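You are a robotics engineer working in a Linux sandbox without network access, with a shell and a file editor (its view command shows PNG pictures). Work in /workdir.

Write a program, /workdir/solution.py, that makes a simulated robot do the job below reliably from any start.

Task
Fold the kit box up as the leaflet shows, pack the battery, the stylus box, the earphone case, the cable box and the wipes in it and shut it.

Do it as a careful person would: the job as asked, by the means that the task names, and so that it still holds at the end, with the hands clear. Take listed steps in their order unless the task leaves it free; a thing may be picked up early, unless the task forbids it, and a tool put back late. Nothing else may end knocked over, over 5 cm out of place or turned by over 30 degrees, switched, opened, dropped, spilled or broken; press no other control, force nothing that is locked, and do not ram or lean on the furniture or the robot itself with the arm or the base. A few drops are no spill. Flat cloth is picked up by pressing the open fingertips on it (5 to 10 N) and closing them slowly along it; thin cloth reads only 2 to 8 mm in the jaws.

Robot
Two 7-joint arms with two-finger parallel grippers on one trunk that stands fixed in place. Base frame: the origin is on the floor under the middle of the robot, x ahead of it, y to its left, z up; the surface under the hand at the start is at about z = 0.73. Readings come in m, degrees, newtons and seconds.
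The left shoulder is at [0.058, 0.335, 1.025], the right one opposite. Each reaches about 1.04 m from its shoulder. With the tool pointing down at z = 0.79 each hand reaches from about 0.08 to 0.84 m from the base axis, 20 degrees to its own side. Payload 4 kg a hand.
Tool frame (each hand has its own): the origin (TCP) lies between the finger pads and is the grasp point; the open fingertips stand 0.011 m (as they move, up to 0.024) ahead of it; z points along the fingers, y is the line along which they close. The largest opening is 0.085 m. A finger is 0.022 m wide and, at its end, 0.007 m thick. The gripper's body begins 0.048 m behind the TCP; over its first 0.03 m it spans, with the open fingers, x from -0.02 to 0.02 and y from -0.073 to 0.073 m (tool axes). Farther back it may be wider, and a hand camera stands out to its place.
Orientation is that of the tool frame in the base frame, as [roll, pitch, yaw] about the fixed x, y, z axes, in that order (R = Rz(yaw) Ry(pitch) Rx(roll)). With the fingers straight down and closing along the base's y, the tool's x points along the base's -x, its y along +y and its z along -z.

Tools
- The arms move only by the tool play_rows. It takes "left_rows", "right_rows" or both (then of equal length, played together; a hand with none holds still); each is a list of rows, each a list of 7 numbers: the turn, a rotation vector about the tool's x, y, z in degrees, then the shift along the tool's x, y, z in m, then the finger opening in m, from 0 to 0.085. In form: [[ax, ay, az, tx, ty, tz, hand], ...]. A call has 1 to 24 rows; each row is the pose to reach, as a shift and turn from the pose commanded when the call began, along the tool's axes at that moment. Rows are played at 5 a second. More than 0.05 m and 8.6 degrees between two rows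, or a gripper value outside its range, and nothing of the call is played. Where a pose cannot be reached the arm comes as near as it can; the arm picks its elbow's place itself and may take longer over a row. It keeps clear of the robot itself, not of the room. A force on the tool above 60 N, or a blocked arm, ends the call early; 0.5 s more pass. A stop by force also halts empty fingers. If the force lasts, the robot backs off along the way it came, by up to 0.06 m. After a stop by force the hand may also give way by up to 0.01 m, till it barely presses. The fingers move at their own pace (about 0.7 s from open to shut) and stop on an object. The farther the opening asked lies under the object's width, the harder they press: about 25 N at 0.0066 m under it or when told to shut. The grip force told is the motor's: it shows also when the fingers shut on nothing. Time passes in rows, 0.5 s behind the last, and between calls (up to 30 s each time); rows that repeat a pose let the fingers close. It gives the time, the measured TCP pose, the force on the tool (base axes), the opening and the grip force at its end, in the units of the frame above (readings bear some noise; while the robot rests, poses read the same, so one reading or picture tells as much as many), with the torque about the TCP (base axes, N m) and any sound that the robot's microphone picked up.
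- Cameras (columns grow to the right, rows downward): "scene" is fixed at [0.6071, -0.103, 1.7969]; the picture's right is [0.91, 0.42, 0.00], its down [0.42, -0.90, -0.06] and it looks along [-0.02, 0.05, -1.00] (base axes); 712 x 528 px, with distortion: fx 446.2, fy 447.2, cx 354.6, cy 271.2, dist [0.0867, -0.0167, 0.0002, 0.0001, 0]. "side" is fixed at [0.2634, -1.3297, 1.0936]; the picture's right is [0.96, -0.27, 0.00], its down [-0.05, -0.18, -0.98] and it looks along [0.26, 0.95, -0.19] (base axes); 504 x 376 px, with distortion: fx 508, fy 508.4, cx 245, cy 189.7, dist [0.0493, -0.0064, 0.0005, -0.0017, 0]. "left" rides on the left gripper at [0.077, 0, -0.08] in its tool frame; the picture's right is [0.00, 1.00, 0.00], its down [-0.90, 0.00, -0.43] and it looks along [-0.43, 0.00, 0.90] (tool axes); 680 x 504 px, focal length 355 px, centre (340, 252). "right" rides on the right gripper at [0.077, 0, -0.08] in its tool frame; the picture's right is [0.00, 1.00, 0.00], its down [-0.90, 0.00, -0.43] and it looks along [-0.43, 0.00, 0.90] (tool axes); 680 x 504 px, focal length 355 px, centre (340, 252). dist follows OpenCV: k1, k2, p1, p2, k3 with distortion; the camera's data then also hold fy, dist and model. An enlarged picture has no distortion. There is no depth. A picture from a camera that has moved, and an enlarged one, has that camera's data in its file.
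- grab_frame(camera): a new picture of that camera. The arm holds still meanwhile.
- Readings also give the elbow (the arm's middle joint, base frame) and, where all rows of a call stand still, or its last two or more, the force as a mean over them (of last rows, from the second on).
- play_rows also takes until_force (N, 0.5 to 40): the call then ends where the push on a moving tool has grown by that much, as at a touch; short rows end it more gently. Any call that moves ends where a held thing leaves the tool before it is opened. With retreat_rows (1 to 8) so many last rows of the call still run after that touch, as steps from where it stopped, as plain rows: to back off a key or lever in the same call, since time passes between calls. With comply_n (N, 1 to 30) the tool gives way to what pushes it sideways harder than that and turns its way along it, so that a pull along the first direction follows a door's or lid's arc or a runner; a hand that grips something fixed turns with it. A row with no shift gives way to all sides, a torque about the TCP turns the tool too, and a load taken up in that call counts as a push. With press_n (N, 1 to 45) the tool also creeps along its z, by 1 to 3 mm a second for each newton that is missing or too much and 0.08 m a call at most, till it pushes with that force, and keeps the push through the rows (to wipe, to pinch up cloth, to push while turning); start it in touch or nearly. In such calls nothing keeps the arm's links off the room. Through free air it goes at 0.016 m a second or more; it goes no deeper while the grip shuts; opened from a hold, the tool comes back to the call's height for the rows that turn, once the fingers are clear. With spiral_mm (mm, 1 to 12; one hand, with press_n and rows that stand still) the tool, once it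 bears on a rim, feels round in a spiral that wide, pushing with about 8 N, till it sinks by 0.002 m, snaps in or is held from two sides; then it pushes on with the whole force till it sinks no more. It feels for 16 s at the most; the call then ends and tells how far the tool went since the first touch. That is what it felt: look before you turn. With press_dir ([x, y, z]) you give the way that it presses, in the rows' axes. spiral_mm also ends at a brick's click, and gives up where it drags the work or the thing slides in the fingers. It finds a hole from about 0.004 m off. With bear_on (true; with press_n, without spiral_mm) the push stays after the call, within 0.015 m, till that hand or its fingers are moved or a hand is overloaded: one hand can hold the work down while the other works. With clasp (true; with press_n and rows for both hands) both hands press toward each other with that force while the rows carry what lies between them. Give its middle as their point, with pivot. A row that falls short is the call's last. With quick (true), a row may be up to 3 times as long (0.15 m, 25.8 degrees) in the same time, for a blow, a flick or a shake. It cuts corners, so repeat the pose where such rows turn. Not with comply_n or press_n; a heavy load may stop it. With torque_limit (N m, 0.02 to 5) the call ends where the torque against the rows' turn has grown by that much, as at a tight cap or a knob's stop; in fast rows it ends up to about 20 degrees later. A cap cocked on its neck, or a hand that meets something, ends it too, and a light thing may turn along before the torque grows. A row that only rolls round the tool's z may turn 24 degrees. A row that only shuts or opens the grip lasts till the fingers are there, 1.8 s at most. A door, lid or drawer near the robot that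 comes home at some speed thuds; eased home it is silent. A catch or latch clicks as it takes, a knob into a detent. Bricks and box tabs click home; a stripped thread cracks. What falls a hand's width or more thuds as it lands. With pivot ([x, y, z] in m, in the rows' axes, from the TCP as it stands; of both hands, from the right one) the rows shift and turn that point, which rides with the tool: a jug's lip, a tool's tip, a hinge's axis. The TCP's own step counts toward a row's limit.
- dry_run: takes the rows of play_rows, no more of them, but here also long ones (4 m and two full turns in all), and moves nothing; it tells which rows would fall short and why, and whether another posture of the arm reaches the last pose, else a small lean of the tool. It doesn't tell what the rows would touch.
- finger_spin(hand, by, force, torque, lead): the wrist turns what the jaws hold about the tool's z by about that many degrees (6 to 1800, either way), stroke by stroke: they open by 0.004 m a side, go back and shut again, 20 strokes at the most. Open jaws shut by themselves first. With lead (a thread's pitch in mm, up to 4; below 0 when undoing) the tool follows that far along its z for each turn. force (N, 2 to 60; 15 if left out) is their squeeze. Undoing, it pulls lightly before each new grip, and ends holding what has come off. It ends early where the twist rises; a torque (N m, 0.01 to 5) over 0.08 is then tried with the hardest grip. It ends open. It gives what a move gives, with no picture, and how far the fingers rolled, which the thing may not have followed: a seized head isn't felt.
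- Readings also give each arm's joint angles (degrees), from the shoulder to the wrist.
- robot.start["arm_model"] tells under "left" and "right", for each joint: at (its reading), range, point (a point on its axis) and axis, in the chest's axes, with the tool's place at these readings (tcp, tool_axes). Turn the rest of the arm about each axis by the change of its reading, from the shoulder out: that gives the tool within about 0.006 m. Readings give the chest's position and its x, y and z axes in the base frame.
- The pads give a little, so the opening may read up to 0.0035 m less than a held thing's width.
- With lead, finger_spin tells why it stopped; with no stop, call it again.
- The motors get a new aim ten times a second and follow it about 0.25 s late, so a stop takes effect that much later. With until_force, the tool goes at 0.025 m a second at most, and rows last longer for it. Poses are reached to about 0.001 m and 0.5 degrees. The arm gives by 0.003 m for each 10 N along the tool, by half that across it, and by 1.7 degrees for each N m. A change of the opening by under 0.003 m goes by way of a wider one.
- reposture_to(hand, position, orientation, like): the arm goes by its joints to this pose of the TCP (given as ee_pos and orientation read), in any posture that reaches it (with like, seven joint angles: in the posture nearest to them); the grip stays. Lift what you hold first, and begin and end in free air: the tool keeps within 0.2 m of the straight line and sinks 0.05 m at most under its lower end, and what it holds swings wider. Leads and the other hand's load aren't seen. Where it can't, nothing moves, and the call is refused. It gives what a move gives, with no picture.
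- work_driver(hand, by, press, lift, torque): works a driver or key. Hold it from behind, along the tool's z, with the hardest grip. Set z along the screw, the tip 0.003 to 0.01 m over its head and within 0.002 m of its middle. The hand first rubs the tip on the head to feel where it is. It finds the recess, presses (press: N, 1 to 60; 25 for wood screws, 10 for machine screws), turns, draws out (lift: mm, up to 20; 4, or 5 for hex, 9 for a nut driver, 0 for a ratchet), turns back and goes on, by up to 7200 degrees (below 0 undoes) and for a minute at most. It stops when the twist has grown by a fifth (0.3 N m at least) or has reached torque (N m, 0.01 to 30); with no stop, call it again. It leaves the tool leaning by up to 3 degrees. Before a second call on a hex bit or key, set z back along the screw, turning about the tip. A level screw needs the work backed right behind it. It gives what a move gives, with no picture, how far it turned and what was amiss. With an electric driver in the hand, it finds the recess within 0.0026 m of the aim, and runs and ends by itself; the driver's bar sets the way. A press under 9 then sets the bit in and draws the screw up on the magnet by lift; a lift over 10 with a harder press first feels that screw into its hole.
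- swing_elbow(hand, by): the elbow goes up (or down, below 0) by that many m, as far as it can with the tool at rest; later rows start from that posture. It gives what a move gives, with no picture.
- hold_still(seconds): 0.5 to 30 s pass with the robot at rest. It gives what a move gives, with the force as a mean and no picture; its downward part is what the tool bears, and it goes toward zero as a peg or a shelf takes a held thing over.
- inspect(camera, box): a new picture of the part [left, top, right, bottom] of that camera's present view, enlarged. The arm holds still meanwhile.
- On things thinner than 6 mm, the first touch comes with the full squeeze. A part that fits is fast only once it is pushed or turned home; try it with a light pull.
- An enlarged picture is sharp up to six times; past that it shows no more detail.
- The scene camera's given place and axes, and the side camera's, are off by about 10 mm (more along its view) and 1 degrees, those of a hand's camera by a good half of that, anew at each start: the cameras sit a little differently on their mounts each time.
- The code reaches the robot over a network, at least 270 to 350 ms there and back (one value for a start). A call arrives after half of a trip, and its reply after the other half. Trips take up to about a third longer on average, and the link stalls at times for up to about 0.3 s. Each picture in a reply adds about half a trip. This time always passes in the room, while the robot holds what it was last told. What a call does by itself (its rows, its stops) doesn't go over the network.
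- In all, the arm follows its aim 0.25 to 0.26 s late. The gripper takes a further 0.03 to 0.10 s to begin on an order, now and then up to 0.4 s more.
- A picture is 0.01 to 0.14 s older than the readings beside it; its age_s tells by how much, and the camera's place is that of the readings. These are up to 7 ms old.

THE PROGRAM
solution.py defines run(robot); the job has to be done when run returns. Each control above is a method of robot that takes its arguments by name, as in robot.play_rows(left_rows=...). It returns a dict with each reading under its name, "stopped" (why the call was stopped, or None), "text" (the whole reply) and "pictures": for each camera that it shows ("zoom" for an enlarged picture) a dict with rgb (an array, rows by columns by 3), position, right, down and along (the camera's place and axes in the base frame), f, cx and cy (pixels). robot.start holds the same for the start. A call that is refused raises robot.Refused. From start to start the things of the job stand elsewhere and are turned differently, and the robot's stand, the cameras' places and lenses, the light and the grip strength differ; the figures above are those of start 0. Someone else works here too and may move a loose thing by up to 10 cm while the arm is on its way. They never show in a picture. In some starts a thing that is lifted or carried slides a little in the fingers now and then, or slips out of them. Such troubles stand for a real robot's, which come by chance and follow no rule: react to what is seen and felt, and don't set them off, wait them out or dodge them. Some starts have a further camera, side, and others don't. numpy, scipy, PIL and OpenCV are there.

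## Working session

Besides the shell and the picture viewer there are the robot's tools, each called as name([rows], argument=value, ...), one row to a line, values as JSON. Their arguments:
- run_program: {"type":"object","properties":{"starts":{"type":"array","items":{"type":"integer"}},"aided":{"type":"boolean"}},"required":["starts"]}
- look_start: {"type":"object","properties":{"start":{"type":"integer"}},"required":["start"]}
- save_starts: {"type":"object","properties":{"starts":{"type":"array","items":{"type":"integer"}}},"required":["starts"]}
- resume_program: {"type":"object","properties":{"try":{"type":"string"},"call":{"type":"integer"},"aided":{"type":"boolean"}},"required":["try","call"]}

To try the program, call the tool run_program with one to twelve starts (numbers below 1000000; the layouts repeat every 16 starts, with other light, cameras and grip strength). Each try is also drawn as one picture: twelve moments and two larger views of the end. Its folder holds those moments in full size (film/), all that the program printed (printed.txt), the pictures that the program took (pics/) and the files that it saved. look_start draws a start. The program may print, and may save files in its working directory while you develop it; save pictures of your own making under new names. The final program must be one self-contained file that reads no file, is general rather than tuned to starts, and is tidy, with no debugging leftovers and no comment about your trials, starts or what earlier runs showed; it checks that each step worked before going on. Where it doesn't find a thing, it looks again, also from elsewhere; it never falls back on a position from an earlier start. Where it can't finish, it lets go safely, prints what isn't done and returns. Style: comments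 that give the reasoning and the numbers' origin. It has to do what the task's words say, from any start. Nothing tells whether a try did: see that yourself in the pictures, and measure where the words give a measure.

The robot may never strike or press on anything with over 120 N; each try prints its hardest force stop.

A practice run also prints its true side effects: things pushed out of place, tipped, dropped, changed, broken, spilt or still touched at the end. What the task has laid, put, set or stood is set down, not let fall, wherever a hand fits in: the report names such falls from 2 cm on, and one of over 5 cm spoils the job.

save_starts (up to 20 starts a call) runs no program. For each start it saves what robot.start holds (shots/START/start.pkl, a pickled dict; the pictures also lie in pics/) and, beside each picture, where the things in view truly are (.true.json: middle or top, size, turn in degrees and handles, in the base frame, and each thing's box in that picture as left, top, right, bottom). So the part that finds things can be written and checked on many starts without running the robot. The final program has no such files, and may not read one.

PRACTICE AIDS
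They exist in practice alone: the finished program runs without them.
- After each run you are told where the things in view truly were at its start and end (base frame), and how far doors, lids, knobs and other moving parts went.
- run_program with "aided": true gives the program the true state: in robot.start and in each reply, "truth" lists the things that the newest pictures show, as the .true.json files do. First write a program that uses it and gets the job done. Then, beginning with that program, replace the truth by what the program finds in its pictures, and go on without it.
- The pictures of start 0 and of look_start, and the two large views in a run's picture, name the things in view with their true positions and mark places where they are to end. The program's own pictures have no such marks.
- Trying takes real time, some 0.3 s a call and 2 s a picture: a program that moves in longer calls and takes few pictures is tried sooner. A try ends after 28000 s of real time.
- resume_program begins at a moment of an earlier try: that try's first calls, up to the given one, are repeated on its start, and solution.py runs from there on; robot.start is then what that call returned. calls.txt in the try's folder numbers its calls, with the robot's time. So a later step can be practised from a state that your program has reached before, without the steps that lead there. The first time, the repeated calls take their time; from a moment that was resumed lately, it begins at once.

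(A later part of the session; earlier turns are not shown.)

```bash
cd /workdir; wc -l src/*.py dev/dbg.py dev/full.py; cat src/b_see.py
```

```text
  270 src/a_motion.py
  321 src/b_see.py
  517 src/c_fold.py
  182 src/d_pack.py
   23 src/e_main.py
   75 dev/dbg.py
    0 dev/full.py
 1388 total


# The blank as measured in the pictures. Box frame: origin under the floor's middle, X along the walls and
# away from the robot, Y toward the front wall. Creases lie in the middle of the 3 mm card.
CARD = 3.0
HALF_X, HALF_Y = 116.5, 76.5
WALL = 45.0
WALL_TOP = 6.6
EAR_Y = 73.0
INNER = 43.5
LID_X, LID_END = 113.0, -265.0
WING = 36.0
TUCK = 37.0
PANEL = -LID_END - HALF_Y


def strip(half_width, y0, y1):
    return [(-half_width, y0), (half_width, y0), (half_width, y1), (-half_width, y1)]


# Each panel: the one it hangs on, and its flat outline, which begins with the crease. Paired ones are given for +X.
PANELS = {
    "floor": (None, strip(HALF_X, -HALF_Y, HALF_Y)),
    "front wall": ("floor", strip(HALF_X, HALF_Y, HALF_Y + WALL)),
    "wall top": ("front wall", strip(HALF_X, HALF_Y + WALL, HALF_Y + WALL + WALL_TOP)),
    "inner wall": ("wall top", strip(112.5, HALF_Y + WALL + WALL_TOP, HALF_Y + WALL + WALL_TOP + INNER)),
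    "back wall": ("floor", strip(HALF_X, -HALF_Y, -HALF_Y - WALL)),
    "lid": ("back wall", strip(LID_X, -HALF_Y - WALL, LID_END)),
    "tuck flap": ("lid", [(-107.5, LID_END), (107.5, LID_END), (96.5, LID_END - TUCK), (-96.5, LID_END - TUCK)]),
}
for _side in (1, -1):
    for _name, _parent, _outline in (
            ("side", "floor", [(HALF_X, -EAR_Y), (HALF_X, EAR_Y), (HALF_X + WALL, EAR_Y), (HALF_X + WALL, -EAR_Y)]),
            ("front ear", ("side", _side), [(119, EAR_Y), (160, EAR_Y), (160, 113), (150, 131.5), (119, 131.5)]),
            ("back ear", ("side", _side), [(119, -EAR_Y), (160, -EAR_Y), (160, -107), (150, -125.5), (119, -125.5)]),
            ("tab", "inner wall", [(47, 171.6), (81, 171.6), (78, 174.4), (50, 174.4)]),
            ("wing", "lid", [(LID_X, -128), (LID_X, -257.5), (LID_X + WING, -247), (LID_X + WING, -175), (144, -158), (132, -141)])):
        PANELS[_name, _side] = (_parent, [(_side * x, y) for x, y in _outline])


class Model:
    """A thing's colour and its shape: convex slabs, each an array [variant, face, corner, xyz].

    The first variant is the likeliest shape; any others are its extremes, as a flap may spring back more or less.
    """

    def __init__(self, colour, slabs, spacing, rounding):
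        self.colour, self.slabs, self.spacing, self.rounding = colour, slabs, spacing, rounding
        self.size = max(np.abs(slab[..., :2]).max() for slab in slabs)
        points, ahead = [], []
        for slab in slabs:
            for face, corner in itertools.product(range(2), range(slab.shape[2])):
                a, b = slab[:, face, corner - 1], slab[:, face, corner]
                length = np.linalg.norm(b[0] - a[0])
                for along in np.arange(3, length - 3, spacing):
                    points.append(a + (b - a) * along / length)
                    ahead.append(a[0] + (b - a)[0] * (along + 1) / length)
        self.points, self.ahead = np.stack(points, axis=1), np.array(ahead)

    def clearance(self, view, frame, spots, variants=1):
        """How far spots of the table lie outside the model's silhouette in a view."""
        hulls = [ConvexHull(view.cast(frame.to_base(slab[:variants].reshape(-1, 3)))).equations for slab in self.slabs]
        return np.min([(spots @ hull[:, :2].T + hull[:, 2]).max(axis=-1) for hull in hulls], axis=0)

    def silhouette(self, view, frame):
        """The model's points on its silhouette, the outward normals there, and by how much each may be off."""
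        spots = view.cast(frame.to_base(self.points))
        normals = (view.cast(frame.to_base(self.ahead)) - spots[0]) @ [[0, 1], [-1, 0]]
        normals /= np.linalg.norm(normals, axis=1, keepdims=True)
        steps = vec(1, 4, 8)[:, None]
        out, back = ((self.clearance(view, frame, spots[0] + way * steps[..., None] * normals) > 0.8 * steps - 0.5).all(axis=0)
                     for way in (1, -1))
        doubt = np.maximum(np.ptp((spots * normals).sum(axis=-1), axis=0) / 2, -self.clearance(view, frame, spots[0], None))
        on = out != back
        return self.points[0, on], np.where(out[:, None], normals, -normals)[on], doubt[on]


def box_model(folds):
    """The box with its creases folded as given: panel name -> (angle, uncertainty); the others lie flat."""
    def folded(name, points, errors):
        parent, outline = PANELS[name]
        if parent is None:
            return points
        a, b, c = (vec(*corner, CARD / 2) for corner in outline[:3])
        axis = (b - a) / np.linalg.norm(b - a) * np.sign(np.cross(b - a, c - a)[2])
        angle, uncertainty = folds.get(name, (0, 0))
        return folded(parent, a + (points - a) @ turn(axis, angle + errors[0] * uncertainty).T, errors[::-1])

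    slabs = []
    for name, (_, outline) in PANELS.items():
        flat = np.array([[(*corner, z) for corner in outline] for z in (0, CARD)], float)
        slabs.append(np.array([folded(name, flat, errors) for errors in [(0, 0), *itertools.product((-1, 1), repeat=2)]]))
    return Model(CARD_COLOUR, slabs, spacing=5, rounding=0.02)


def block_model(thing, base=CARD / 2):
    """A thing that lies along its frame's X; by default it may lie on the table or on the card."""
    width, length, height = thing.size
    slab = [[(x, y, base + z) for x, y in strip(length / 2, -width / 2, width / 2)] for z in (0, height)]
    return Model(thing.colour, [np.array([slab], float)], spacing=2, rounding=1.0)


# Colours are (red - green, blue - green) over the mean of the three, once the table has been made grey.
CARD_COLOUR = (0.175, -0.22)
WHITE = (0.0, 0.0)


class View:
    """A picture that is read on the plane of the table, with the camera's mounting error taken out."""

    def __init__(self, camera, picture, mount, grey=None):
        """`grey` is the table's colour in an earlier picture of this camera; each camera has its own cast."""
        self.camera, self.picture, self.box = camera, picture, None
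        self.rgb = cv2.GaussianBlur(np.asarray(picture["rgb"], np.float32), (0, 0), 0.7)
        self.remount(mount)
        table = self.read(np.mgrid[300:750:12, -500:400:12].T.reshape(-1, 2).astype(float))
        table = table[table.min(axis=1) > 45]
        if grey is None:
            # In a wide view, card and floor are warmer than the table, and under a tenth of it is cooler.
            by_warmth = table[np.argsort((table[:, 0] - table[:, 2]) / table.sum(axis=1))]
            grey = np.median(by_warmth[len(table) // 10:len(table) // 5], axis=0)
        table = table[np.ptp(table / grey, axis=1) < 0.13 * (table / grey).max(axis=1)]
        self.grey = np.median(table, axis=0) if len(table) > 10 else grey

    def remount(self, mount):
        """`mount` is the camera's shift (mm) and turn (degrees) along its own axes."""
        axes = np.array([self.picture[key] for key in ("right", "down", "along")], float)
        self.position = 1000 * np.asarray(self.picture["position"], float) + mount[:3] @ axes
        self.axes = turn(mount[3:], 1) @ axes

    def cast(self, points):
        """The spots of the table that points of the room hide."""
        rays = points - self.position
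        return self.position[:2] + rays[..., :2] * (TABLE - self.position[2]) / np.minimum(rays[..., 2:], -10)

    def rays(self, spots):
        return (np.dstack([spots[..., 0], spots[..., 1], 0 * spots[..., 0] + TABLE]).reshape(*spots.shape[:-1], 3)
                - self.position) @ self.axes.T

    def read(self, spots):
        """The colours at spots of the table; NaN outside the picture."""
        x, y, z = np.moveaxis(self.rays(spots), -1, 0)
        x, y = x / np.maximum(z, 1), y / np.maximum(z, 1)
        k1, k2, p1, p2, k3 = self.picture.get("dist", np.zeros(5))
        r2 = np.minimum(x * x + y * y, 3)
        radial = 1 + r2 * (k1 + r2 * (k2 + r2 * k3))
        x, y = x * radial + 2 * p1 * x * y + p2 * (r2 + 2 * x * x), y * radial + p1 * (r2 + 2 * y * y) + 2 * p2 * x * y
        pixels = [self.picture.get("fy", self.picture["f"]) * y + self.picture["cy"] - 0.5,
                  self.picture["f"] * x + self.picture["cx"] - 0.5]
        return np.stack([map_coordinates(self.rgb[..., k], pixels, order=1, cval=np.nan) for k in range(3)], axis=-1)

    def tint(self, spots):
        rgb = self.read(spots) / self.grey
        light = rgb.mean(axis=-1)
        return (rgb[..., ::2] - rgb[..., 1:2]) / (light[..., None] + 0.03), light

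    def likeness(self, spots, colour, linear=False):
        """0 for the table, 1 for the colour. Shadows leave the tint as it is; white is told by its brightness.

        The `linear` form grows with the light, so that a blurred edge has its steepest step in the right place.
        """
        tint, light = self.tint(spots)
        if colour == WHITE:
            if self.box:
                # Between the walls and under a hand there is up to a third less light, and no table to mistake for white.
                inside = (np.abs((spots - self.box.origin[:2]) @ self.box.axes[:2, :2]) < (HALF_X, HALF_Y)).all(axis=-1)
                light = light * (1 + 0.45 * inside)
            level = np.clip((light - 1.05) / 0.3, -3 * linear, 1 + 2 * linear)
            return level * np.clip(3 - np.linalg.norm(tint, axis=-1) / 0.08, 0, 1)
        along, across = np.moveaxis(tint @ [[colour[0], -colour[1]], [colour[1], colour[0]]] / np.dot(colour, colour), -1, 0)
        # Card is what is left between grey and the stronger red and yellow of the things.
        along = along * np.clip(5 - 2.5 * along, 0, 1) if colour == CARD_COLOUR else np.minimum(along, 1.3)
        level = along * light if linear else np.clip(2 * along - 0.6, 0, 1)
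        return level * np.clip(2.5 - 6 * np.abs(across), 0, 1)

    def spill(self, model, frame):
        """The share of a band, 5 to 13 mm outside the model's silhouette, that shows the model's colour."""
        points, normals, doubt = model.silhouette(self, frame)
        spots = self.cast(frame.to_base(points)) + (vec(5, 9, 13)[:, None] + doubt)[..., None] * normals
        return np.nan_to_num(self.likeness(spots, model.colour)).mean()

    def edges(self, model, frame, reach):
        """Looks across the silhouette, `reach` mm either way, for the step from the model's colour to another."""
        points, normals, doubt = model.silhouette(self, frame)
        offsets = np.arange(-reach - 3, reach + 3.1, 0.5)
        spots = self.cast(frame.to_base(points))
        profiles = self.likeness(spots[:, None] + offsets[:, None] * normals[:, None], model.colour, linear=True)
        gaps = offsets[6:-6, None] - offsets
        kernel = gaps * np.exp(-gaps ** 2 / 3) * (np.abs(gaps) <= 3)
        steps = np.nan_to_num(profiles) @ (kernel / kernel[0].clip(0).sum()).T
        steps[np.isnan(profiles) @ (np.abs(gaps) <= 3).T] = 0
        best = np.argmax(steps * (1 - 0.4 * np.abs(offsets[6:-6]) / reach), axis=1)
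        peak = steps.clip(0) ** 4 * (np.abs(np.arange(steps.shape[1]) - best[:, None]) <= 3)
        found = steps[np.arange(len(best)), best] > 0.2
        offset = (peak @ offsets[6:-6])[found] / peak.sum(axis=1)[found]
        return points[found], normals[found], self.rays(spots[found] + offset[:, None] * normals[found]), doubt[found]

    def search(self, model, middle, span, yaws, unseen=0.0):
        """The pose within `span` of `middle` where the model's colour best fills its silhouette and ends there.

        `unseen` is the likeness that is assumed outside the picture.
        """
        cell, band = model.size / 60 + 1.2, model.size / 20 + 7

        def grid(half):
            x, y = (np.arange(-math.ceil(h / cell), math.ceil(h / cell) + 1) * cell for h in half)
            return middle + np.stack(np.meshgrid(x, y, indexing="ij"), axis=-1)

        margin = np.full(2, 1.25 * model.size + 2 * band)
        scene = np.nan_to_num(self.likeness(grid(span + margin), model.colour), nan=unseen).astype(np.float32)
        best = (-1.0, None)
        for yaw in yaws:
            clear = model.clearance(self, Frame(*middle, yaw), grid(margin))
            inside, ring = clear < -1, (clear > 1) & (clear < band)
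            scores = cv2.matchTemplate(scene, np.float32(inside / inside.sum() - ring / ring.sum()), cv2.TM_CCORR)
            shift = (np.unravel_index(scores.argmax(), scores.shape) - (vec(*scores.shape) - 1) / 2) * cell
            if scores.max() > best[0]:
                best = (scores.max(), Frame(*(middle + shift), yaw))
        return best


class Eyes:
    """Takes pictures and fits models to them. The flat blank also serves to calibrate the three cameras."""

    CAMERAS = ("scene", "left", "right")
    # How far the cameras' mounts are usually off (mm and degrees), from the robot's description.
    SPREAD = vec(10, 10, 20, 1, 1, 1, *[6, 6, 6, 0.6, 0.6, 0.6] * 2)

    def __init__(self, robot):
        self.robot = robot
        self.scene = robot.start["pictures"]["scene"]
        self.mounts = np.zeros((3, 6))
        self.knowledge = np.diag(self.SPREAD ** -2)
        self.greys = {camera: View(camera, robot.start["pictures"][camera], np.zeros(6)).grey for camera in self.CAMERAS}

    def view(self, camera, picture=None):
        picture = picture or self.robot.grab_frame(camera=camera)["pictures"][camera]
        return View(camera, picture, self.mounts[self.CAMERAS.index(camera)], self.greys[camera])

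    def close_up(self, middle, half):
        """The scene camera's enlarged picture of a square of the table."""
        whole = self.view("scene", self.scene)
        x, y, z = whole.rays(middle + half * np.array([(1, 0), (0, 1), (-1, 0), (0, -1)])).T
        height, width = whole.rgb.shape[:2]
        u = np.clip(whole.picture["f"] * x / z + whole.picture["cx"], 0, width)
        v = np.clip(whole.picture["f"] * y / z + whole.picture["cy"], 0, height)
        reply = self.robot.inspect(camera="scene", box=[int(u.min()), int(v.min()), int(u.max()), int(v.max())])
        return self.view("scene", reply["pictures"]["zoom"])

    def fit(self, model, frame, views, reaches, calibrate=False, seen=None):
        """Moves a model till its silhouette lies on the edges in the views.

        Returns the pose and its support: how many mm of edge hold it in its least sure direction.
        The unknowns are x, y, yaw, a swell of the outline by blur or rounded edges, and the cameras' mounts.
        The edges are looked for anew within each of `reaches`, unless those of the first round are given as `seen`.
        """
        x = prior = vec(*frame.origin[:2], frame.yaw, 0, *self.mounts.ravel())
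        free = len(x) if calibrate else 4
        known = np.zeros((free, free))
        known[:4, :4] = np.diag(vec(reaches[0], reaches[0], 60 * reaches[0] / model.size, model.rounding) ** -2)
        known[4:, 4:] = self.knowledge[:free - 4, :free - 4]

        def misfit(x):
            gaps = []
            for view, (points, normals, rays, _) in zip(views, seen):
                view.remount(x[4:].reshape(3, 6)[self.CAMERAS.index(view.camera)])
                gap = view.cast(view.position + rays @ view.axes) - view.cast(Frame(*x[:3]).to_base(points))
                gaps.append((gap * normals).sum(axis=1) - x[3])
            return np.concatenate(gaps)

        for reach in reaches:
            seen = seen or [view.edges(model, Frame(*x[:3]), reach) for view in views]
            slopes = np.column_stack([(misfit(x + 0.01 * unit) - misfit(x)) / 0.01 for unit in np.eye(len(x))[:free]])
            gaps, step = misfit(x), np.zeros(free)
            trust = 1 / (1 + (np.concatenate([doubt for *_, doubt in seen]) / (1 + reach / 10)) ** 2)
            for scale in np.geomspace(2 * reach, 1.5 + reach / 5, 8):
                weights = trust * (1 + ((gaps + slopes @ step) / scale) ** 2) ** -2
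                shown = slopes.T * weights @ slopes
                step = -np.linalg.solve(shown / 4 + known, slopes.T * weights @ gaps / 4 + known @ (x - prior)[:free])
            x = x + np.pad(step, (0, len(x) - free))
            misfit(x)
            seen = None
        per_mm = vec(1, 1, 100 / model.size)
        support = model.spacing * np.linalg.eigvalsh(shown[:3, :3] * per_mm * per_mm[:, None])[0]
        # A camera that has locked on to wrong edges shows card outside the outline, or gets an unlikely mount.
        if (calibrate and support > 100 and np.abs(x[4:] / self.SPREAD).max() < 4.5
                and max(view.spill(model, Frame(*x[:3])) for view in views) < 0.05):
            self.mounts = x[4:].reshape(3, 6)
            self.knowledge = np.linalg.inv(np.linalg.inv(shown / 4 + known)[4:, 4:])
        return Frame(*x[:3]), support

    def calibrate(self, model, frame, views):
        """At first the cameras disagree by up to 40 mm, so each takes the edges from its own best pose of the model."""
        poses = [view.search(model, frame.origin[:2], vec(140, 140), frame.yaw + np.arange(-9, 10, 3), 0.5)[1] for view in views]
        note("own", *[np.round([*p.origin[:2], p.yaw]) for p in poses])
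        return self.fit(model, poses[-1], views, (30, 12, 5, 3), True, [view.edges(model, pose, 8) for view, pose in zip(views, poses)])[0]

    def find(self, model, view, middle, span):
        """Finds a block that lies within `span` of `middle`. Returns its pose, or None."""
        score, frame = view.search(model, middle, span, range(0, 180, 12))
        if score > 0.25:
            score, frame = view.search(model, frame.origin[:2], vec(16, 16), frame.yaw + np.arange(-9, 10, 3))
            frame, support = self.fit(model, frame, [view], (5, 3))
            note("find", score, support, view.spill(model, frame))
            if score > 0.4 and view.spill(model, frame) < 0.2:
                return frame
        return None

    @staticmethod
    def table_edge(views, box):
        """The table's front edge lies across the robot: coming from the blank, it is the first line where grey ends."""
        x, y = box.origin[0] + np.arange(-330, -60, 2.0), box.origin[1] + np.arange(-330, 450, 4.0)
        votes = 0
        for view in views:
            tint, light = view.tint(np.stack(np.meshgrid(x, y, indexing="ij"), axis=-1))
            grey = (np.linalg.norm(tint, axis=-1) < 0.045) & (np.abs(light - 1) < 0.3)
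            looks = cv2.blur(np.dstack([4 * tint, light]), (5, 1))
            steps = np.nan_to_num(np.linalg.norm(looks[4:-4] - looks[:-8], axis=-1)).clip(0.05, 0.25) - 0.05
            votes = votes + (steps * (grey[5:-3] & grey[8:])).sum(axis=1)
        lines = np.flatnonzero(votes >= 0.6 * votes.max())
        return float(x[2 + lines[lines >= lines[-1] - 5]].mean())
```

```bash
cd /workdir; cat src/d_pack.py src/e_main.py; cat dev/dbg.py dev/full.py
```

```text
# The things to pack, with their width, length and height, and where each goes: the middle in the box's frame
# and the direction of its length. Fingers need 17 mm beside a thing and 29 mm toward a wall, so the long things
# lie along the back, where the wall leans away, and the short ones in a row in front of them, 23 mm apart.
Thing = namedtuple("Thing", "name colour size place lengthwise")
THINGS = (Thing("battery", (-0.14, 0.22), (44, 88, 19), (-56, -32), 0),
          Thing("stylus box", (0.9, -0.05), (24, 105, 17), (48, -40), 0),
          Thing("earphone case", WHITE, (42, 52, 19), (-64, 26), 90),
          Thing("cable box", (0.3, -0.76), (38, 66, 18), (64, 17), 90),
          Thing("wipes", (-0.57, 0.0), (40, 56, 17), (0, 25), 90))
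# Heights of the fingertips: when they grip a thing on the table, and when they carry it over the 48 mm walls.
GRIP, CARRY = 4.0, 66.0


class Packer:
    """Puts the things into the open box, looking before each grip and after each release."""

    def __init__(self, folder):
        self.folder, self.arms, self.eyes = folder, folder.arms, folder.eyes
        self.hand = None

    def find(self, thing, view, middle, span):
        """Looks only between the table's edge and the leaflets: they, and a pale floor, could pass for the white case."""
        view.box = self.folder.box
        low, high = np.clip([middle[0] - span[0], middle[0] + span[0]], self.folder.table_edge + 20, self.folder.table_edge + 405)
        return self.eyes.find(block_model(thing), view, vec((low + high) / 2, middle[1]), vec((high - low) / 2, span[1]))

    def overview(self):
        """Where each thing lies according to the scene camera; None for those it does not show."""
        self.arms.park([self.hand] if self.hand else SHOULDER)
        self.hand = None
        middle = vec(self.folder.table_edge + 205, self.folder.box.origin[1] + 200)
        view = self.eyes.close_up(middle, 430)
        return {thing: self.find(thing, view, middle, (205, 360)) for thing in THINGS}

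    def search(self, thing):
        lying = self.overview()[thing]
        for y in (300, 100, 500):
            if lying is None:
                spot = vec(self.folder.table_edge + 190, self.folder.box.origin[1] + y)
                self.take("left")
                self.arms.travel("left", BASE, (*spot, 220), -90, opening=85)
                lying = self.find(thing, self.eyes.view("left"), spot, (220, 160))
        if lying is None:
            raise Trouble(f"the {thing.name} cannot be found")
        return lying

    def take(self, hand):
        """Only one hand at a time is over the table."""
        if self.hand not in (None, hand):
            self.arms.park([self.hand])
        self.hand = hand

    def plan(self, thing, lying):
        """Chooses the hand, its headings at both ends, and the pitch that lets it reach both.

        The pitch has to be the same at both ends for the thing to land flat. The hand's camera, which sticks out
        by 100 mm, has to stay off the leaflets: they stand 410 mm behind the table's edge and lean back by 1 in 2.
        """
        box, plans = self.folder.box, []
        ends = lying.to_base((0, 0, GRIP)), box.to_base((*thing.place, GRIP + CARD))
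        for hand, (low, high) in HEADINGS.items():
            picks, drops = ([h for h in yaw + np.arange(-540, 541, 180) if low <= h <= high]
                            for yaw in (lying.yaw, box.yaw + thing.lengthwise))
            for pick, drop, pitch in itertools.product(picks, drops, range(-24, 25, 4)):
                cost = abs(pitch) * (1 if pitch > 0 else 1.5) + abs(pick - drop) / 30 + 10 * (hand == "right")
                for tip, heading, weight in zip(ends, (pick, drop), (1.5, 6)):
                    attitude = pointing(heading, pitch, heading + 180)
                    span = np.linalg.norm(tip - 333 * attitude[:, 2] - SHOULDER[hand])
                    camera = BASE.to_local(tip + attitude @ (100, 0, -90))
                    cost += weight * max(0, span - 705, 265 - span)
                    cost += 4 * max(0, camera[0] - camera[2] / 2 - self.folder.table_edge - 385)
                plans.append((cost, hand, pick, drop, pitch))
        return min(plans)[1:]

    def fly(self, spot, height, heading, pitch, opening=None):
        """Moves the working hand over a spot; it turns only while it is well away from the leaflets."""
        arms, hand, limit = self.arms, self.hand, self.folder.table_edge + 300
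        here = BASE.to_local(arms.tip(hand))
        if here[0] > limit + 5 and not arms.move(BASE, {hand: [To((limit, *here[1:]))]}):
            return False
        # The raised lid stands up to 190 mm high behind the box.
        level = max(height, here[2]) if here[1] < self.folder.box.origin[1] - HALF_Y else min(here[2], height + 60)
        return (arms.travel(hand, BASE, (min(spot[0], limit), spot[1], level), heading, pitch, heading + 180, opening)
                and (level < height + 3 and spot[0] < limit or arms.move(BASE, {hand: [To((*spot[:2], height))]})))

    def look(self, thing):
        """Finds a thing within 130 mm of the working hand."""
        return self.find(thing, self.eyes.view(self.hand), self.arms.tip(self.hand), (130, 130))

    def packed(self, thing, lying, tolerance):
        """Wings and tuck flap come down 109 mm to either side and 63 mm in front of the middle."""
        if lying is None:
            return False
        width, length, _ = thing.size
        corners = self.folder.box.to_local(lying.to_base([(x, y, 0) for x, y in strip(length / 2, -width / 2, width / 2)]))
        astray = np.linalg.norm(corners[:, :2].mean(axis=0) - thing.place)
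        note("lies", thing.name, *corners[:, :2].mean(axis=0), (lying.yaw - self.folder.box.yaw - thing.lengthwise + 90) % 180 - 90)
        return astray < tolerance and np.abs(corners[:, 0]).max() < 108 and -70 < corners[:, 1].min() and corners[:, 1].max() < 62

    def descend(self, spot, height, attitude=None):
        """Comes down to within 22 mm of `height`, slowly so that the arm settles, and the rest of the way by touch."""
        arms, hand = self.arms, self.hand
        return (arms.move(BASE, {hand: [To(spot + UP * (height + 52), attitude), To(spot + UP * (height + 22)), STAY]}, step=15)
                and arms.move(BASE, {hand: [To(spot + UP * height), STAY]}, until_force=4))

    def grip(self, thing, lying, heading, pitch, along):
        """Grips a thing `along` from its middle and lifts it. Returns how high the fingertips were, or None."""
        arms, hand = self.arms, self.hand
        spot = lying.to_base((along, 0, 0)) - UP * TABLE
        arrived = self.descend(spot, GRIP, pointing(heading, pitch, heading + 180))
        height = GRIP if arrived else arms.tip(hand)[2] - TABLE + 1
        arms.move(BASE, {hand: [To(spot + UP * height, opening=thing.size[0] - 9), STAY, STAY]})
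        show(self.folder, hand, "grip"); note("aim", *self.folder.box.to_local(spot)[:2])
        height = arms.tip(hand)[2] - TABLE
        if arms.width(hand) < thing.size[0] - 6:
            return None
        return height if arms.move(BASE, {hand: [To(spot + UP * (height + CARRY - GRIP))]}, step=20) else None

    def lay(self, thing, heading, pitch, height):
        """Carries the thing to its place and sets it down by touch; a look shows whether it has slid in the fingers."""
        arms, hand = self.arms, self.hand
        place = self.folder.box.to_base((*thing.place, 0)) - UP * TABLE
        if not self.fly(place, height + CARRY - GRIP, heading, pitch):
            return False
        tip = BASE.to_local(arms.tip(hand))
        held, support = self.eyes.fit(block_model(thing, tip[2] - height), Frame(*tip[:2], heading), [self.eyes.view(hand)], (20, 8, 3))
        note("held", support, *Frame(*tip[:2], heading).to_local(held.origin)[:2], held.yaw - heading)
        if support > 8:
            place[:2] += tip[:2] - held.origin[:2]
        self.descend(place, height + CARD - 4)
        show(self.folder, hand, "down")
        return True

    def let_go(self, thing):
        """The jaws open only a little, as the neighbours lie close."""
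        tip = BASE.to_local(self.arms.tip(self.hand))
        self.arms.move(BASE, {self.hand: [To(tip, opening=thing.size[0] + 7), STAY, To(tip + UP * 25), To((*tip[:2], CARRY + 10))]}, step=25)

    def pack_thing(self, thing, lying):
        misses = 0
        for attempt in range(10):
            lying = lying or self.search(thing)
            hand, pick, drop, pitch = self.plan(thing, lying)
            note("plan", thing.name, hand, pick, drop, pitch)
            self.take(hand)
            among_others = np.abs(self.folder.box.to_local(lying.origin)[:2] / (HALF_X, HALF_Y)).max() < 1
            self.fly(lying.origin, CARRY, pick, pitch, thing.size[0] + (9 if among_others else 18))
            expected, lying = lying, self.look(thing)
            check(self.folder, thing.name, lying)
            if lying is None:
                continue
            turned = (lying.yaw - expected.yaw + 90) % 180 - 90
            if np.linalg.norm(lying.origin - expected.origin) > 20 or abs(turned) > 15:
                continue
            height = self.grip(thing, lying, pick + turned, pitch, (0, 0.2, -0.2)[misses % 3] * thing.size[1])
            misses += height is None
            # A thing that lands high has either slid down in the fingers or come to rest on a neighbour.
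            laid = (height is not None and self.lay(thing, drop, pitch, height)
                    and self.arms.tip(hand)[2] - TABLE - height < CARD + 8 + 2 * attempt)
            self.let_go(thing)
            lying = self.look(thing)
            check(self.folder, thing.name, lying)
            if laid and self.packed(thing, lying, 8 + 4 * attempt):
                return
        raise Trouble(f"the {thing.name} could not be packed")

    def pack(self):
        """Packs the things in the task's order, then checks from above that each is still in its place."""
        self.arms.park()
        self.arms.home(420)
        for _ in range(4):
            found = self.overview()
            if not self.folder.measure():
                self.hand = None
            astray = [thing for thing in THINGS if not self.packed(thing, found[thing], 60)]
            if not astray:
                return
            for thing in astray:
                self.pack_thing(thing, found[thing])
        raise Trouble("not all things stay in the box")


def run(robot):
    folder = Folder(Arms(robot), Eyes(robot))
    steps = [("find the blank", folder.survey),
             ("fold up the sides and ears", folder.raise_sides),
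             ("raise the front wall", folder.raise_front),
             ("roll and lock the front wall", folder.close_front),
             ("square up the box", folder.square_up),
             ("crease the lid's flaps", folder.crease_lid_flaps),
             ("raise the back wall", folder.raise_back),
             ("pack the things", Packer(folder).pack),
             ("shut the lid", folder.shut_lid)]
    try:
        while steps:
            stage(folder, steps[0][0])
            steps[0][1]()
            steps.pop(0)
        print("The box is folded, packed and shut.")
    except (Trouble, robot.Refused) as trouble:
        print(f"Stopped: {trouble}. Not done: {', '.join(name for name, _ in steps)}.")
        with suppress(Trouble, robot.Refused):
            folder.arms.withdraw()


np.set_printoptions(suppress=True, linewidth=200)
_log = open("log.txt", "w")
def print(*a):
    _log.write(" ".join(str(x) for x in a) + "\n"); _log.flush()
SHORTN = {"left side": "LS", "right side": "RS", "left front ear": "LFE", "right front ear": "RFE", "left back ear": "LBE", "right back ear": "RBE", "front wall": "FW", "wall top": "WT", "inner wall": "IW", "back wall": "BW", "lid": "LID", "left lid wing": "LW", "right lid wing": "RW", "lid flap": "TF"}
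def truth_box(r):
    t = [t for t in r.get("truth", []) if t["name"] == "kit box"]
    if not t: return None
    t = t[0]; yaw = (t["yaw"] % 360) - 180
    ax = [np.array(k["axis"]) for k in r["truth"] if k["name"] in ("kit box front wall", "kit box wall top", "kit box inner wall", "kit box back wall", "kit box lid")]
    if ax:
        a = ax[0] * np.sign(ax[0] @ turn(UP, yaw)[:, 0]); yaw = (math.degrees(math.atan2(a[1], a[0])) + yaw) / 2
    return Frame(1000 * t["centre"][0], 1000 * t["centre"][1], yaw)
def show(f, hand, tag):
    print(tag, hand[0], np.round(f.tip(hand), 1), "F", np.round(f.force(hand), 1), "w%.1f" % f.arms.width(hand), (f.arms.now["stopped"] or "")[:30], "t%.0f" % f.arms.now["time"])
_cams = {}
def zoom_at(robot, cam, p, half):
    c = _cams[cam] = _cams.get(cam) or robot.grab_frame(camera=cam)["pictures"][cam]
    d = p / 1000 - c["position"]; z = d @ c["along"]
    u, v = c["f"] * (d @ c["right"]) / z + c["cx"], c["f"] * (d @ c["down"]) / z + c["cy"]
    w = half / 1000 / z * c["f"]; H, W = c["rgb"].shape[:2]
    return robot.inspect(camera=cam, box=[int(x) for x in (max(0, u - w), max(0, v - w * .74), min(W, u + w), min(H, v + w * .74))])
def see(f, tag, cam="scene", half=200, at=(0, -20, 30)):
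    robot = f.arms.robot
    r = robot.grab_frame(camera=cam) if cam in SHOULDER else zoom_at(robot, cam, f.box.to_base(at), half)
    b = truth_box(r)
    a = {t["name"][8:]: t["now"] for t in r.get("truth", []) if "now" in t and t["name"].startswith("kit box")}
    print("   ", tag, " ".join("%s=%.0f" % (SHORTN.get(k, k), v) for k, v in sorted(a.items())), "" if b is None else "err %s %.1f" % (np.round(f.box.to_local(b.origin)[:2]), b.yaw - f.box.yaw))
_jl = open("joints.txt", "w")
_play0 = Arms._play
def _play1(self, poses, options):
    try: return _play0(self, poses, options)
    finally:
        _jl.write("%.1f %s %s\n" % (self.now["time"], np.round(self.now["left_joint angles"]), np.round(self.now["right_joint angles"]))); _jl.flush()
        for h, w in poses.items():
            d = np.linalg.norm(w[-1][0] - self.pose(h)[0])
            if d > 27: _jl.write("   bend %s %.1f %s\n" % (h, d, self.now["stopped"]))
        for k, v in self.now.items():
            if "heard" in k: print("SOUND", v)
            if "out of reach" in k or "clear" in k: print("SHORT", k, v, len(next(iter(poses.values()))))
        if self.now["stopped"] and "until_force" not in options: print("STOP", self.now["stopped"])
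Arms._play = _play1
def truth_edge(r):
    for t in r.get("truth", []):
        if t["name"] == "castor body": return 1000 * t["centre"][0] - 236
        if t["name"] == "body rest": return 1000 * t["centre"][0] - 242
def note(*a): print("  #", *["%.2f" % x if isinstance(x, (float, np.floating)) else x for x in a])
_seen = {}
_view0 = Eyes.view
def _view1(self, camera, picture=None):
    if picture is None:
        r = self.robot.grab_frame(camera=camera); picture = r["pictures"][camera]; _seen.update({t["name"]: t for t in r.get("truth", [])})
    return _view0(self, camera, picture)
Eyes.view = _view1
def check(f, tag, lying=0):
    T = {t["name"]: t for t in f.arms.robot.start.get("truth", [])}; T.update(_seen)
    if not T: return
    if tag == "edge": print("    edge %.0f true %.0f" % (f.table_edge, truth_edge(f.arms.robot.start) or 0)); return
    if lying != 0:
        t = T.get(tag)
        if t: print("    ", tag, "none" if lying is None else "err %s %.1f" % (np.round(1000 * np.array(t["centre"][:2]) - lying.origin[:2], 1), (t["yaw"] - lying.yaw) % 180 - 90), "z", t["centre"][2], "tilt", t.get("tilt"))
        return
    b = truth_box({"truth": list(T.values())})
    print("    ", tag, "err %s %.1f" % (np.round(f.box.to_local(b.origin)[:2], 1), b.yaw - f.box.yaw), "at", np.round(f.box.origin[:2]), "%.1f" % f.box.yaw)
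    if tag == "measured" and RESCUE and (np.linalg.norm((b.origin - f.box.origin)[:2]) > 4 or abs(b.yaw - f.box.yaw) > 1.3): print("     RESCUE"); f.box = b
RESCUE = False
_calls = [0]
def stage(f, name):
    import pickle
    print("==", name, "t%.0f" % f.arms.now["time"])
    pickle.dump(dict(box=f.box and (*f.box.origin[:2], f.box.yaw), edge=f.table_edge, folds=f.folds, greys=f.eyes.greys, mounts=f.eyes.mounts, knowledge=f.eyes.knowledge, holder=f.holder, anchor=f.anchor, pressure=f.pressure,
                     aim=f.arms.aim, wanted=f.arms.wanted, opening=f.arms.opening, time=f.arms.now["time"], scene={k: v for k, v in f.eyes.scene.items() if k != "rgb"}), open("stage_%s.pkl" % name.replace(" ", "_").replace("'", ""), "wb"))
    return
```

```bash
cd /workdir; cat src/a_motion.py
```

```text
import itertools
import math
import re
from collections import namedtuple
from contextlib import suppress

import cv2
import numpy as np
from scipy.ndimage import map_coordinates
from scipy.spatial import ConvexHull
from scipy.spatial.transform import Rotation

# Lengths are in mm, angles in degrees and forces in N; metres appear only in calls to the robot.
TABLE = 730.0
UP = np.array([0.0, 0.0, 1.0])
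SHOULDER = {"left": np.array([58.0, 335.0, 1025.0]), "right": np.array([58.0, -335.0, 1025.0])}
OTHER = {"left": "right", "right": "left"}
# Headings of the hand that its last joint allows, with some margin.
HEADINGS = {"left": (-205, 105), "right": (-95, 205)}


class Trouble(Exception):
    """A step did not work and cannot be mended."""


class OutOfReach(Trouble):
    """A hand stopped well short of its place."""


def vec(*values):
    return np.array(values, float)


def sin(angle):
    return math.sin(math.radians(angle))


def cos(angle):
    return math.cos(math.radians(angle))


def turn(axis, angle):
    return Rotation.from_rotvec(np.asarray(axis, float) * angle, degrees=True).as_matrix()


def pointing(heading, lean=0.0, toward=0.0):
    """Fingers down, camera side toward `heading`; the wrist then leans to the azimuth `toward`."""
    return turn([-sin(toward), cos(toward), 0], lean) @ turn(UP, heading) @ np.diag([1.0, -1.0, -1.0])


def finger_reach(opening):
    """How far the fingertips stand ahead of the TCP: 57 mm links swing them from 24 (shut) to 11 (open)."""
    return math.sqrt(57.0 ** 2 - (opening / 2 - 6.5) ** 2) - 32.7


def lowest_corner(attitude, opening):
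    """How far below the middle of the fingertips their lowest corner lies (pads 22 mm wide, 6 thick)."""
    return 11 * abs(attitude[2, 0]) + (6 + opening / 2) * abs(attitude[2, 1])


def lean_for_reach(hand, tip, attitude):
    """Leans the tool about its tip just enough to keep the wrist 262 to 708 mm from the shoulder.

    The arm's own limits, from its model, are 243 and 735 mm; the wrist lies 333 mm behind the tip.
    A lean about the line along which the jaws close leaves the pads upright, so that one is preferred.
    """
    for _ in range(100):
        out = tip - 333 * attitude[:, 2] - SHOULDER[hand]
        span = np.linalg.norm(out)
        if 262 <= span <= 708:
            break
        axis = vec(-out[1], out[0], 0)
        axis = axis + 15 * attitude[:, 1] * (axis @ attitude[:, 1])
        attitude = turn(axis / np.linalg.norm(axis), 0.5 if span < 262 else -0.5) @ attitude
    return attitude


class Frame:
    """A frame on the table top: its origin in base x, y and its yaw."""

    def __init__(self, x=0.0, y=0.0, yaw=0.0):
        self.origin = vec(x, y, TABLE)
        self.yaw = yaw

    @property
    def axes(self):
        return turn(UP, self.yaw)

    def to_base(self, point):
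        return self.origin + np.asarray(point, float) @ self.axes.T

    def to_local(self, point):
        return (np.asarray(point, float) - self.origin) @ self.axes


BASE = Frame()

# A waypoint: where the fingertips are to be, the tool's attitude, the opening, and the force that is
# expected on the fingertips there. What is None stays as it was; STAY repeats the pose for one row.
To = namedtuple("To", "tip attitude opening load", defaults=(None, None, None, (0, 0, 0)))
STAY = To()


class Arms:
    """Moves the fingertips along waypoints that are given in a table frame."""

    def __init__(self, robot):
        self.robot = robot
        self.now = robot.start
        self.clicks = 0
        self.aim, self.wanted, self.opening = {}, {}, {}
        for hand in SHOULDER:
            self.take_aim(hand)
            self.wanted[hand] = self.aim[hand][1]
            self.opening[hand] = min(85.0, max(0.0, self.width(hand)))

    def pose(self, hand):
        attitude = Rotation.from_euler("xyz", self.now[hand + "_orientation"], degrees=True)
        return 1000 * np.array(self.now[hand + "_ee_pos"]), attitude.as_matrix()

    def width(self, hand):
        return 1000 * self.now[hand + "_gripper_width"]

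    def force(self, hand):
        return np.array(self.now[hand + "_ft_force"], float)

    def tip(self, hand):
        position, attitude = self.pose(hand)
        opening = self.width(hand)
        return position + attitude[:, 2] * finger_reach(opening) - UP * lowest_corner(attitude, opening)

    def heading(self, hand):
        attitude = self.wanted[hand]
        heading = math.degrees(math.atan2(attitude[1, 0] + attitude[0, 1], attitude[0, 0] - attitude[1, 1]))
        middle = np.mean(HEADINGS[hand])
        return middle + (heading - middle + 180) % 360 - 180

    def take_aim(self, hand):
        self.aim[hand] = self.pose(hand)

    @staticmethod
    def give(hand, point):
        """The arm's measured compliance (mm/N). It grows with the reach, and a lift also swings the tip outward."""
        out = (point - SHOULDER[hand]) / 1000
        reach = math.hypot(out[0], out[1])
        swing, lift = max(0.28, 0.42 * reach), max(0.7, 0.3 + 1.18 * reach ** 2)
        axes = turn(UP, math.degrees(math.atan2(out[1], out[0])))
        return axes @ np.array([[0.7, 0, swing], [0, 0.78, 0], [swing, 0, lift]]) @ axes.T

    def _goals(self, hand, way, frame, from_touch, bend):
        position, attitude = self.aim[hand]
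        opening, bias = self.opening[hand], 0.0

        def tcp_for(tip):
            return tip + UP * lowest_corner(attitude, opening) - attitude[:, 2] * finger_reach(opening)

        if from_touch:
            bias = position - tcp_for(self.tip(hand)) + self.give(hand, self.tip(hand)) @ self.force(hand)
        goals = [(position, attitude, opening)]
        for point in way:
            if point.attitude is not None:
                self.wanted[hand] = frame.axes @ point.attitude
            if point.opening is not None:
                opening = point.opening
            if point.tip is not None:
                tip = frame.to_base(point.tip)
                attitude = lean_for_reach(hand, tip, self.wanted[hand])
                past = bias - self.give(hand, tip) @ frame.axes @ np.asarray(point.load, float)
                position = tcp_for(tip) + past * bend / max(bend, np.linalg.norm(past))
            goals.append((position, attitude, opening))
        return goals

    def move(self, frame, ways, step=45.0, touching=(), bend=29.0, **options):
        """Plays the hands' waypoints side by side in rows of at most `step` mm and 8 degrees.

        The arm is soft, so it is aimed past each point by what the point's load will bend it, but by no more
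        than `bend`: stretched out, an arm that stays over 30 mm from its aim counts as blocked.
        For the hands in `touching`, the compliance model's present error is taken out of the whole way.
        Returns False if a force ended the move early.
        """
        count = max(len(way) for way in ways.values())
        goals = {hand: self._goals(hand, list(way) + [STAY] * (count - len(way)), frame, hand in touching, bend)
                 for hand, way in ways.items()}
        poses = {hand: [] for hand in ways}
        for leg in range(count):
            legs = {hand: (*goals[hand][leg][:2], *goals[hand][leg + 1]) for hand in ways}
            swings = {hand: Rotation.from_matrix(a1 @ a0.T).as_rotvec(degrees=True)
                      for hand, (_, a0, _, a1, _) in legs.items()}
            rows = max(max(np.linalg.norm(p1 - p0) / step, np.linalg.norm(swings[hand]) / 8.0)
                       for hand, (p0, _, p1, _, _) in legs.items())
            rows = max(1, math.ceil(rows - 1e-6))
            for hand, (p0, a0, p1, _, opening) in legs.items():
                poses[hand] += [(p0 + (p1 - p0) * k / rows, turn(swings[hand], k / rows) @ a0, opening)
                                for k in range(1, rows + 1)]
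        for first in range(0, len(next(iter(poses.values()))), 24):
            if not self._play({hand: rows[first:first + 24] for hand, rows in poses.items()}, options):
                return False
        return True

    def _play(self, poses, options):
        rows = {}
        for hand, way in poses.items():
            p0, a0 = self.aim[hand]
            rows[hand + "_rows"] = [[*Rotation.from_matrix(a0.T @ a).as_rotvec(degrees=True).tolist(),
                                     *(a0.T @ (p - p0) / 1000).tolist(), opening / 1000] for p, a, opening in way]
        self.now = self.robot.play_rows(**rows, **options)
        self.clicks += self.now.get("heard", "").count("click")
        # A row that falls short is the call's last. After that or a stop, rows count from where the hand has got to.
        short = {key.split()[0]: int(re.search(r"\d+", text)[0]) for key, text in self.now.items() if "out of reach" in key}
        for hand, way in poses.items():
            *self.aim[hand], self.opening[hand] = way[min(short.values(), default=0) - 1]
        for hand in SHOULDER if self.now["stopped"] else short:
            self.take_aim(hand)
        for hand in short:
            self.wanted[hand] = self.aim[hand][1]
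        if short and any(np.linalg.norm(self.aim[hand][0] - way[-1][0]) > 20 for hand, way in poses.items()):
            raise OutOfReach(f"the {' and '.join(short)} hand cannot reach its place")
        return not self.now["stopped"]

    def rise(self, hand, height):
        """Lifts the fingertips straight up to at least that height over the table, and tells where they then are."""
        tip = BASE.to_local(self.tip(hand))
        if tip[2] < height - 5:
            tip[2] = height
            self.move(BASE, {hand: [To(tip)]})
        return tip

    def travel(self, hand, frame, tip, heading, lean=0.0, toward=0.0, opening=None):
        """Goes straight to a point and turns the way that the last joint can go, which may be the long way round."""
        start, first = frame.to_local(self.tip(hand)), self.heading(hand) - frame.yaw
        count = 1 + int(abs(heading - first) / 120)
        way = []
        for share in np.arange(1, count + 1) / count:
            back = (heading - first) * (share - 1)
            way.append(To(start + (tip - start) * share, pointing(heading + back, lean, toward + back), opening))
        try:
            return self.move(frame, {hand: way})
        except OutOfReach:
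            # The elbow has drifted till a joint came to its end. High above the things, the arm takes a fresh posture.
            goal = frame.to_base(tip)
            self.reposture(hand, vec(*goal[:2], TABLE + self.rise(hand, 220)[2]), frame.axes @ way[-1].attitude)
            return self.move(frame, {hand: way[-1:]})

    def reposture(self, hand, tip, attitude):
        """Goes by the joints to a posture with the elbow up and outward, and the last joint far from its ends."""
        reachable = lean_for_reach(hand, tip, attitude)
        self.now = self.robot.reposture_to(
            hand=hand, position=((tip - reachable[:, 2] * finger_reach(self.opening[hand])) / 1000).tolist(),
            orientation=Rotation.from_matrix(reachable).as_euler("xyz", degrees=True).tolist(), like=[-20, 23, -54, 98, 19, 70, -38])
        self.take_aim(hand)
        self.wanted[hand] = attitude

    def park(self, hands=SHOULDER):
        """Takes the hands high up and to their own sides, out of the scene camera's view of the work."""
        for hand in hands:
            self.rise(hand, 250)
        self.move(BASE, {hand: [To((380, 420 * np.sign(SHOULDER[hand][1]), 290))] for hand in hands})

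    def withdraw(self):
        """Sets down by touch whatever is in the jaws, lets go of it and lifts the hands clear."""
        for hand in SHOULDER:
            self.wanted[hand] = self.aim[hand][1]
            if self.width(hand) > self.opening[hand] + 1.5:
                self.move(BASE, {hand: [To((*self.tip(hand)[:2], 2))]}, until_force=4)
                self.move(BASE, {hand: [To(opening=min(85, self.width(hand) + 12)), STAY, STAY]})
            self.rise(hand, 200)

    def home(self, aside):
        for hand, side in (("left", 1), ("right", -1)):
            self.reposture(hand, vec(400, aside * side, TABLE + 280), pointing(0))
```

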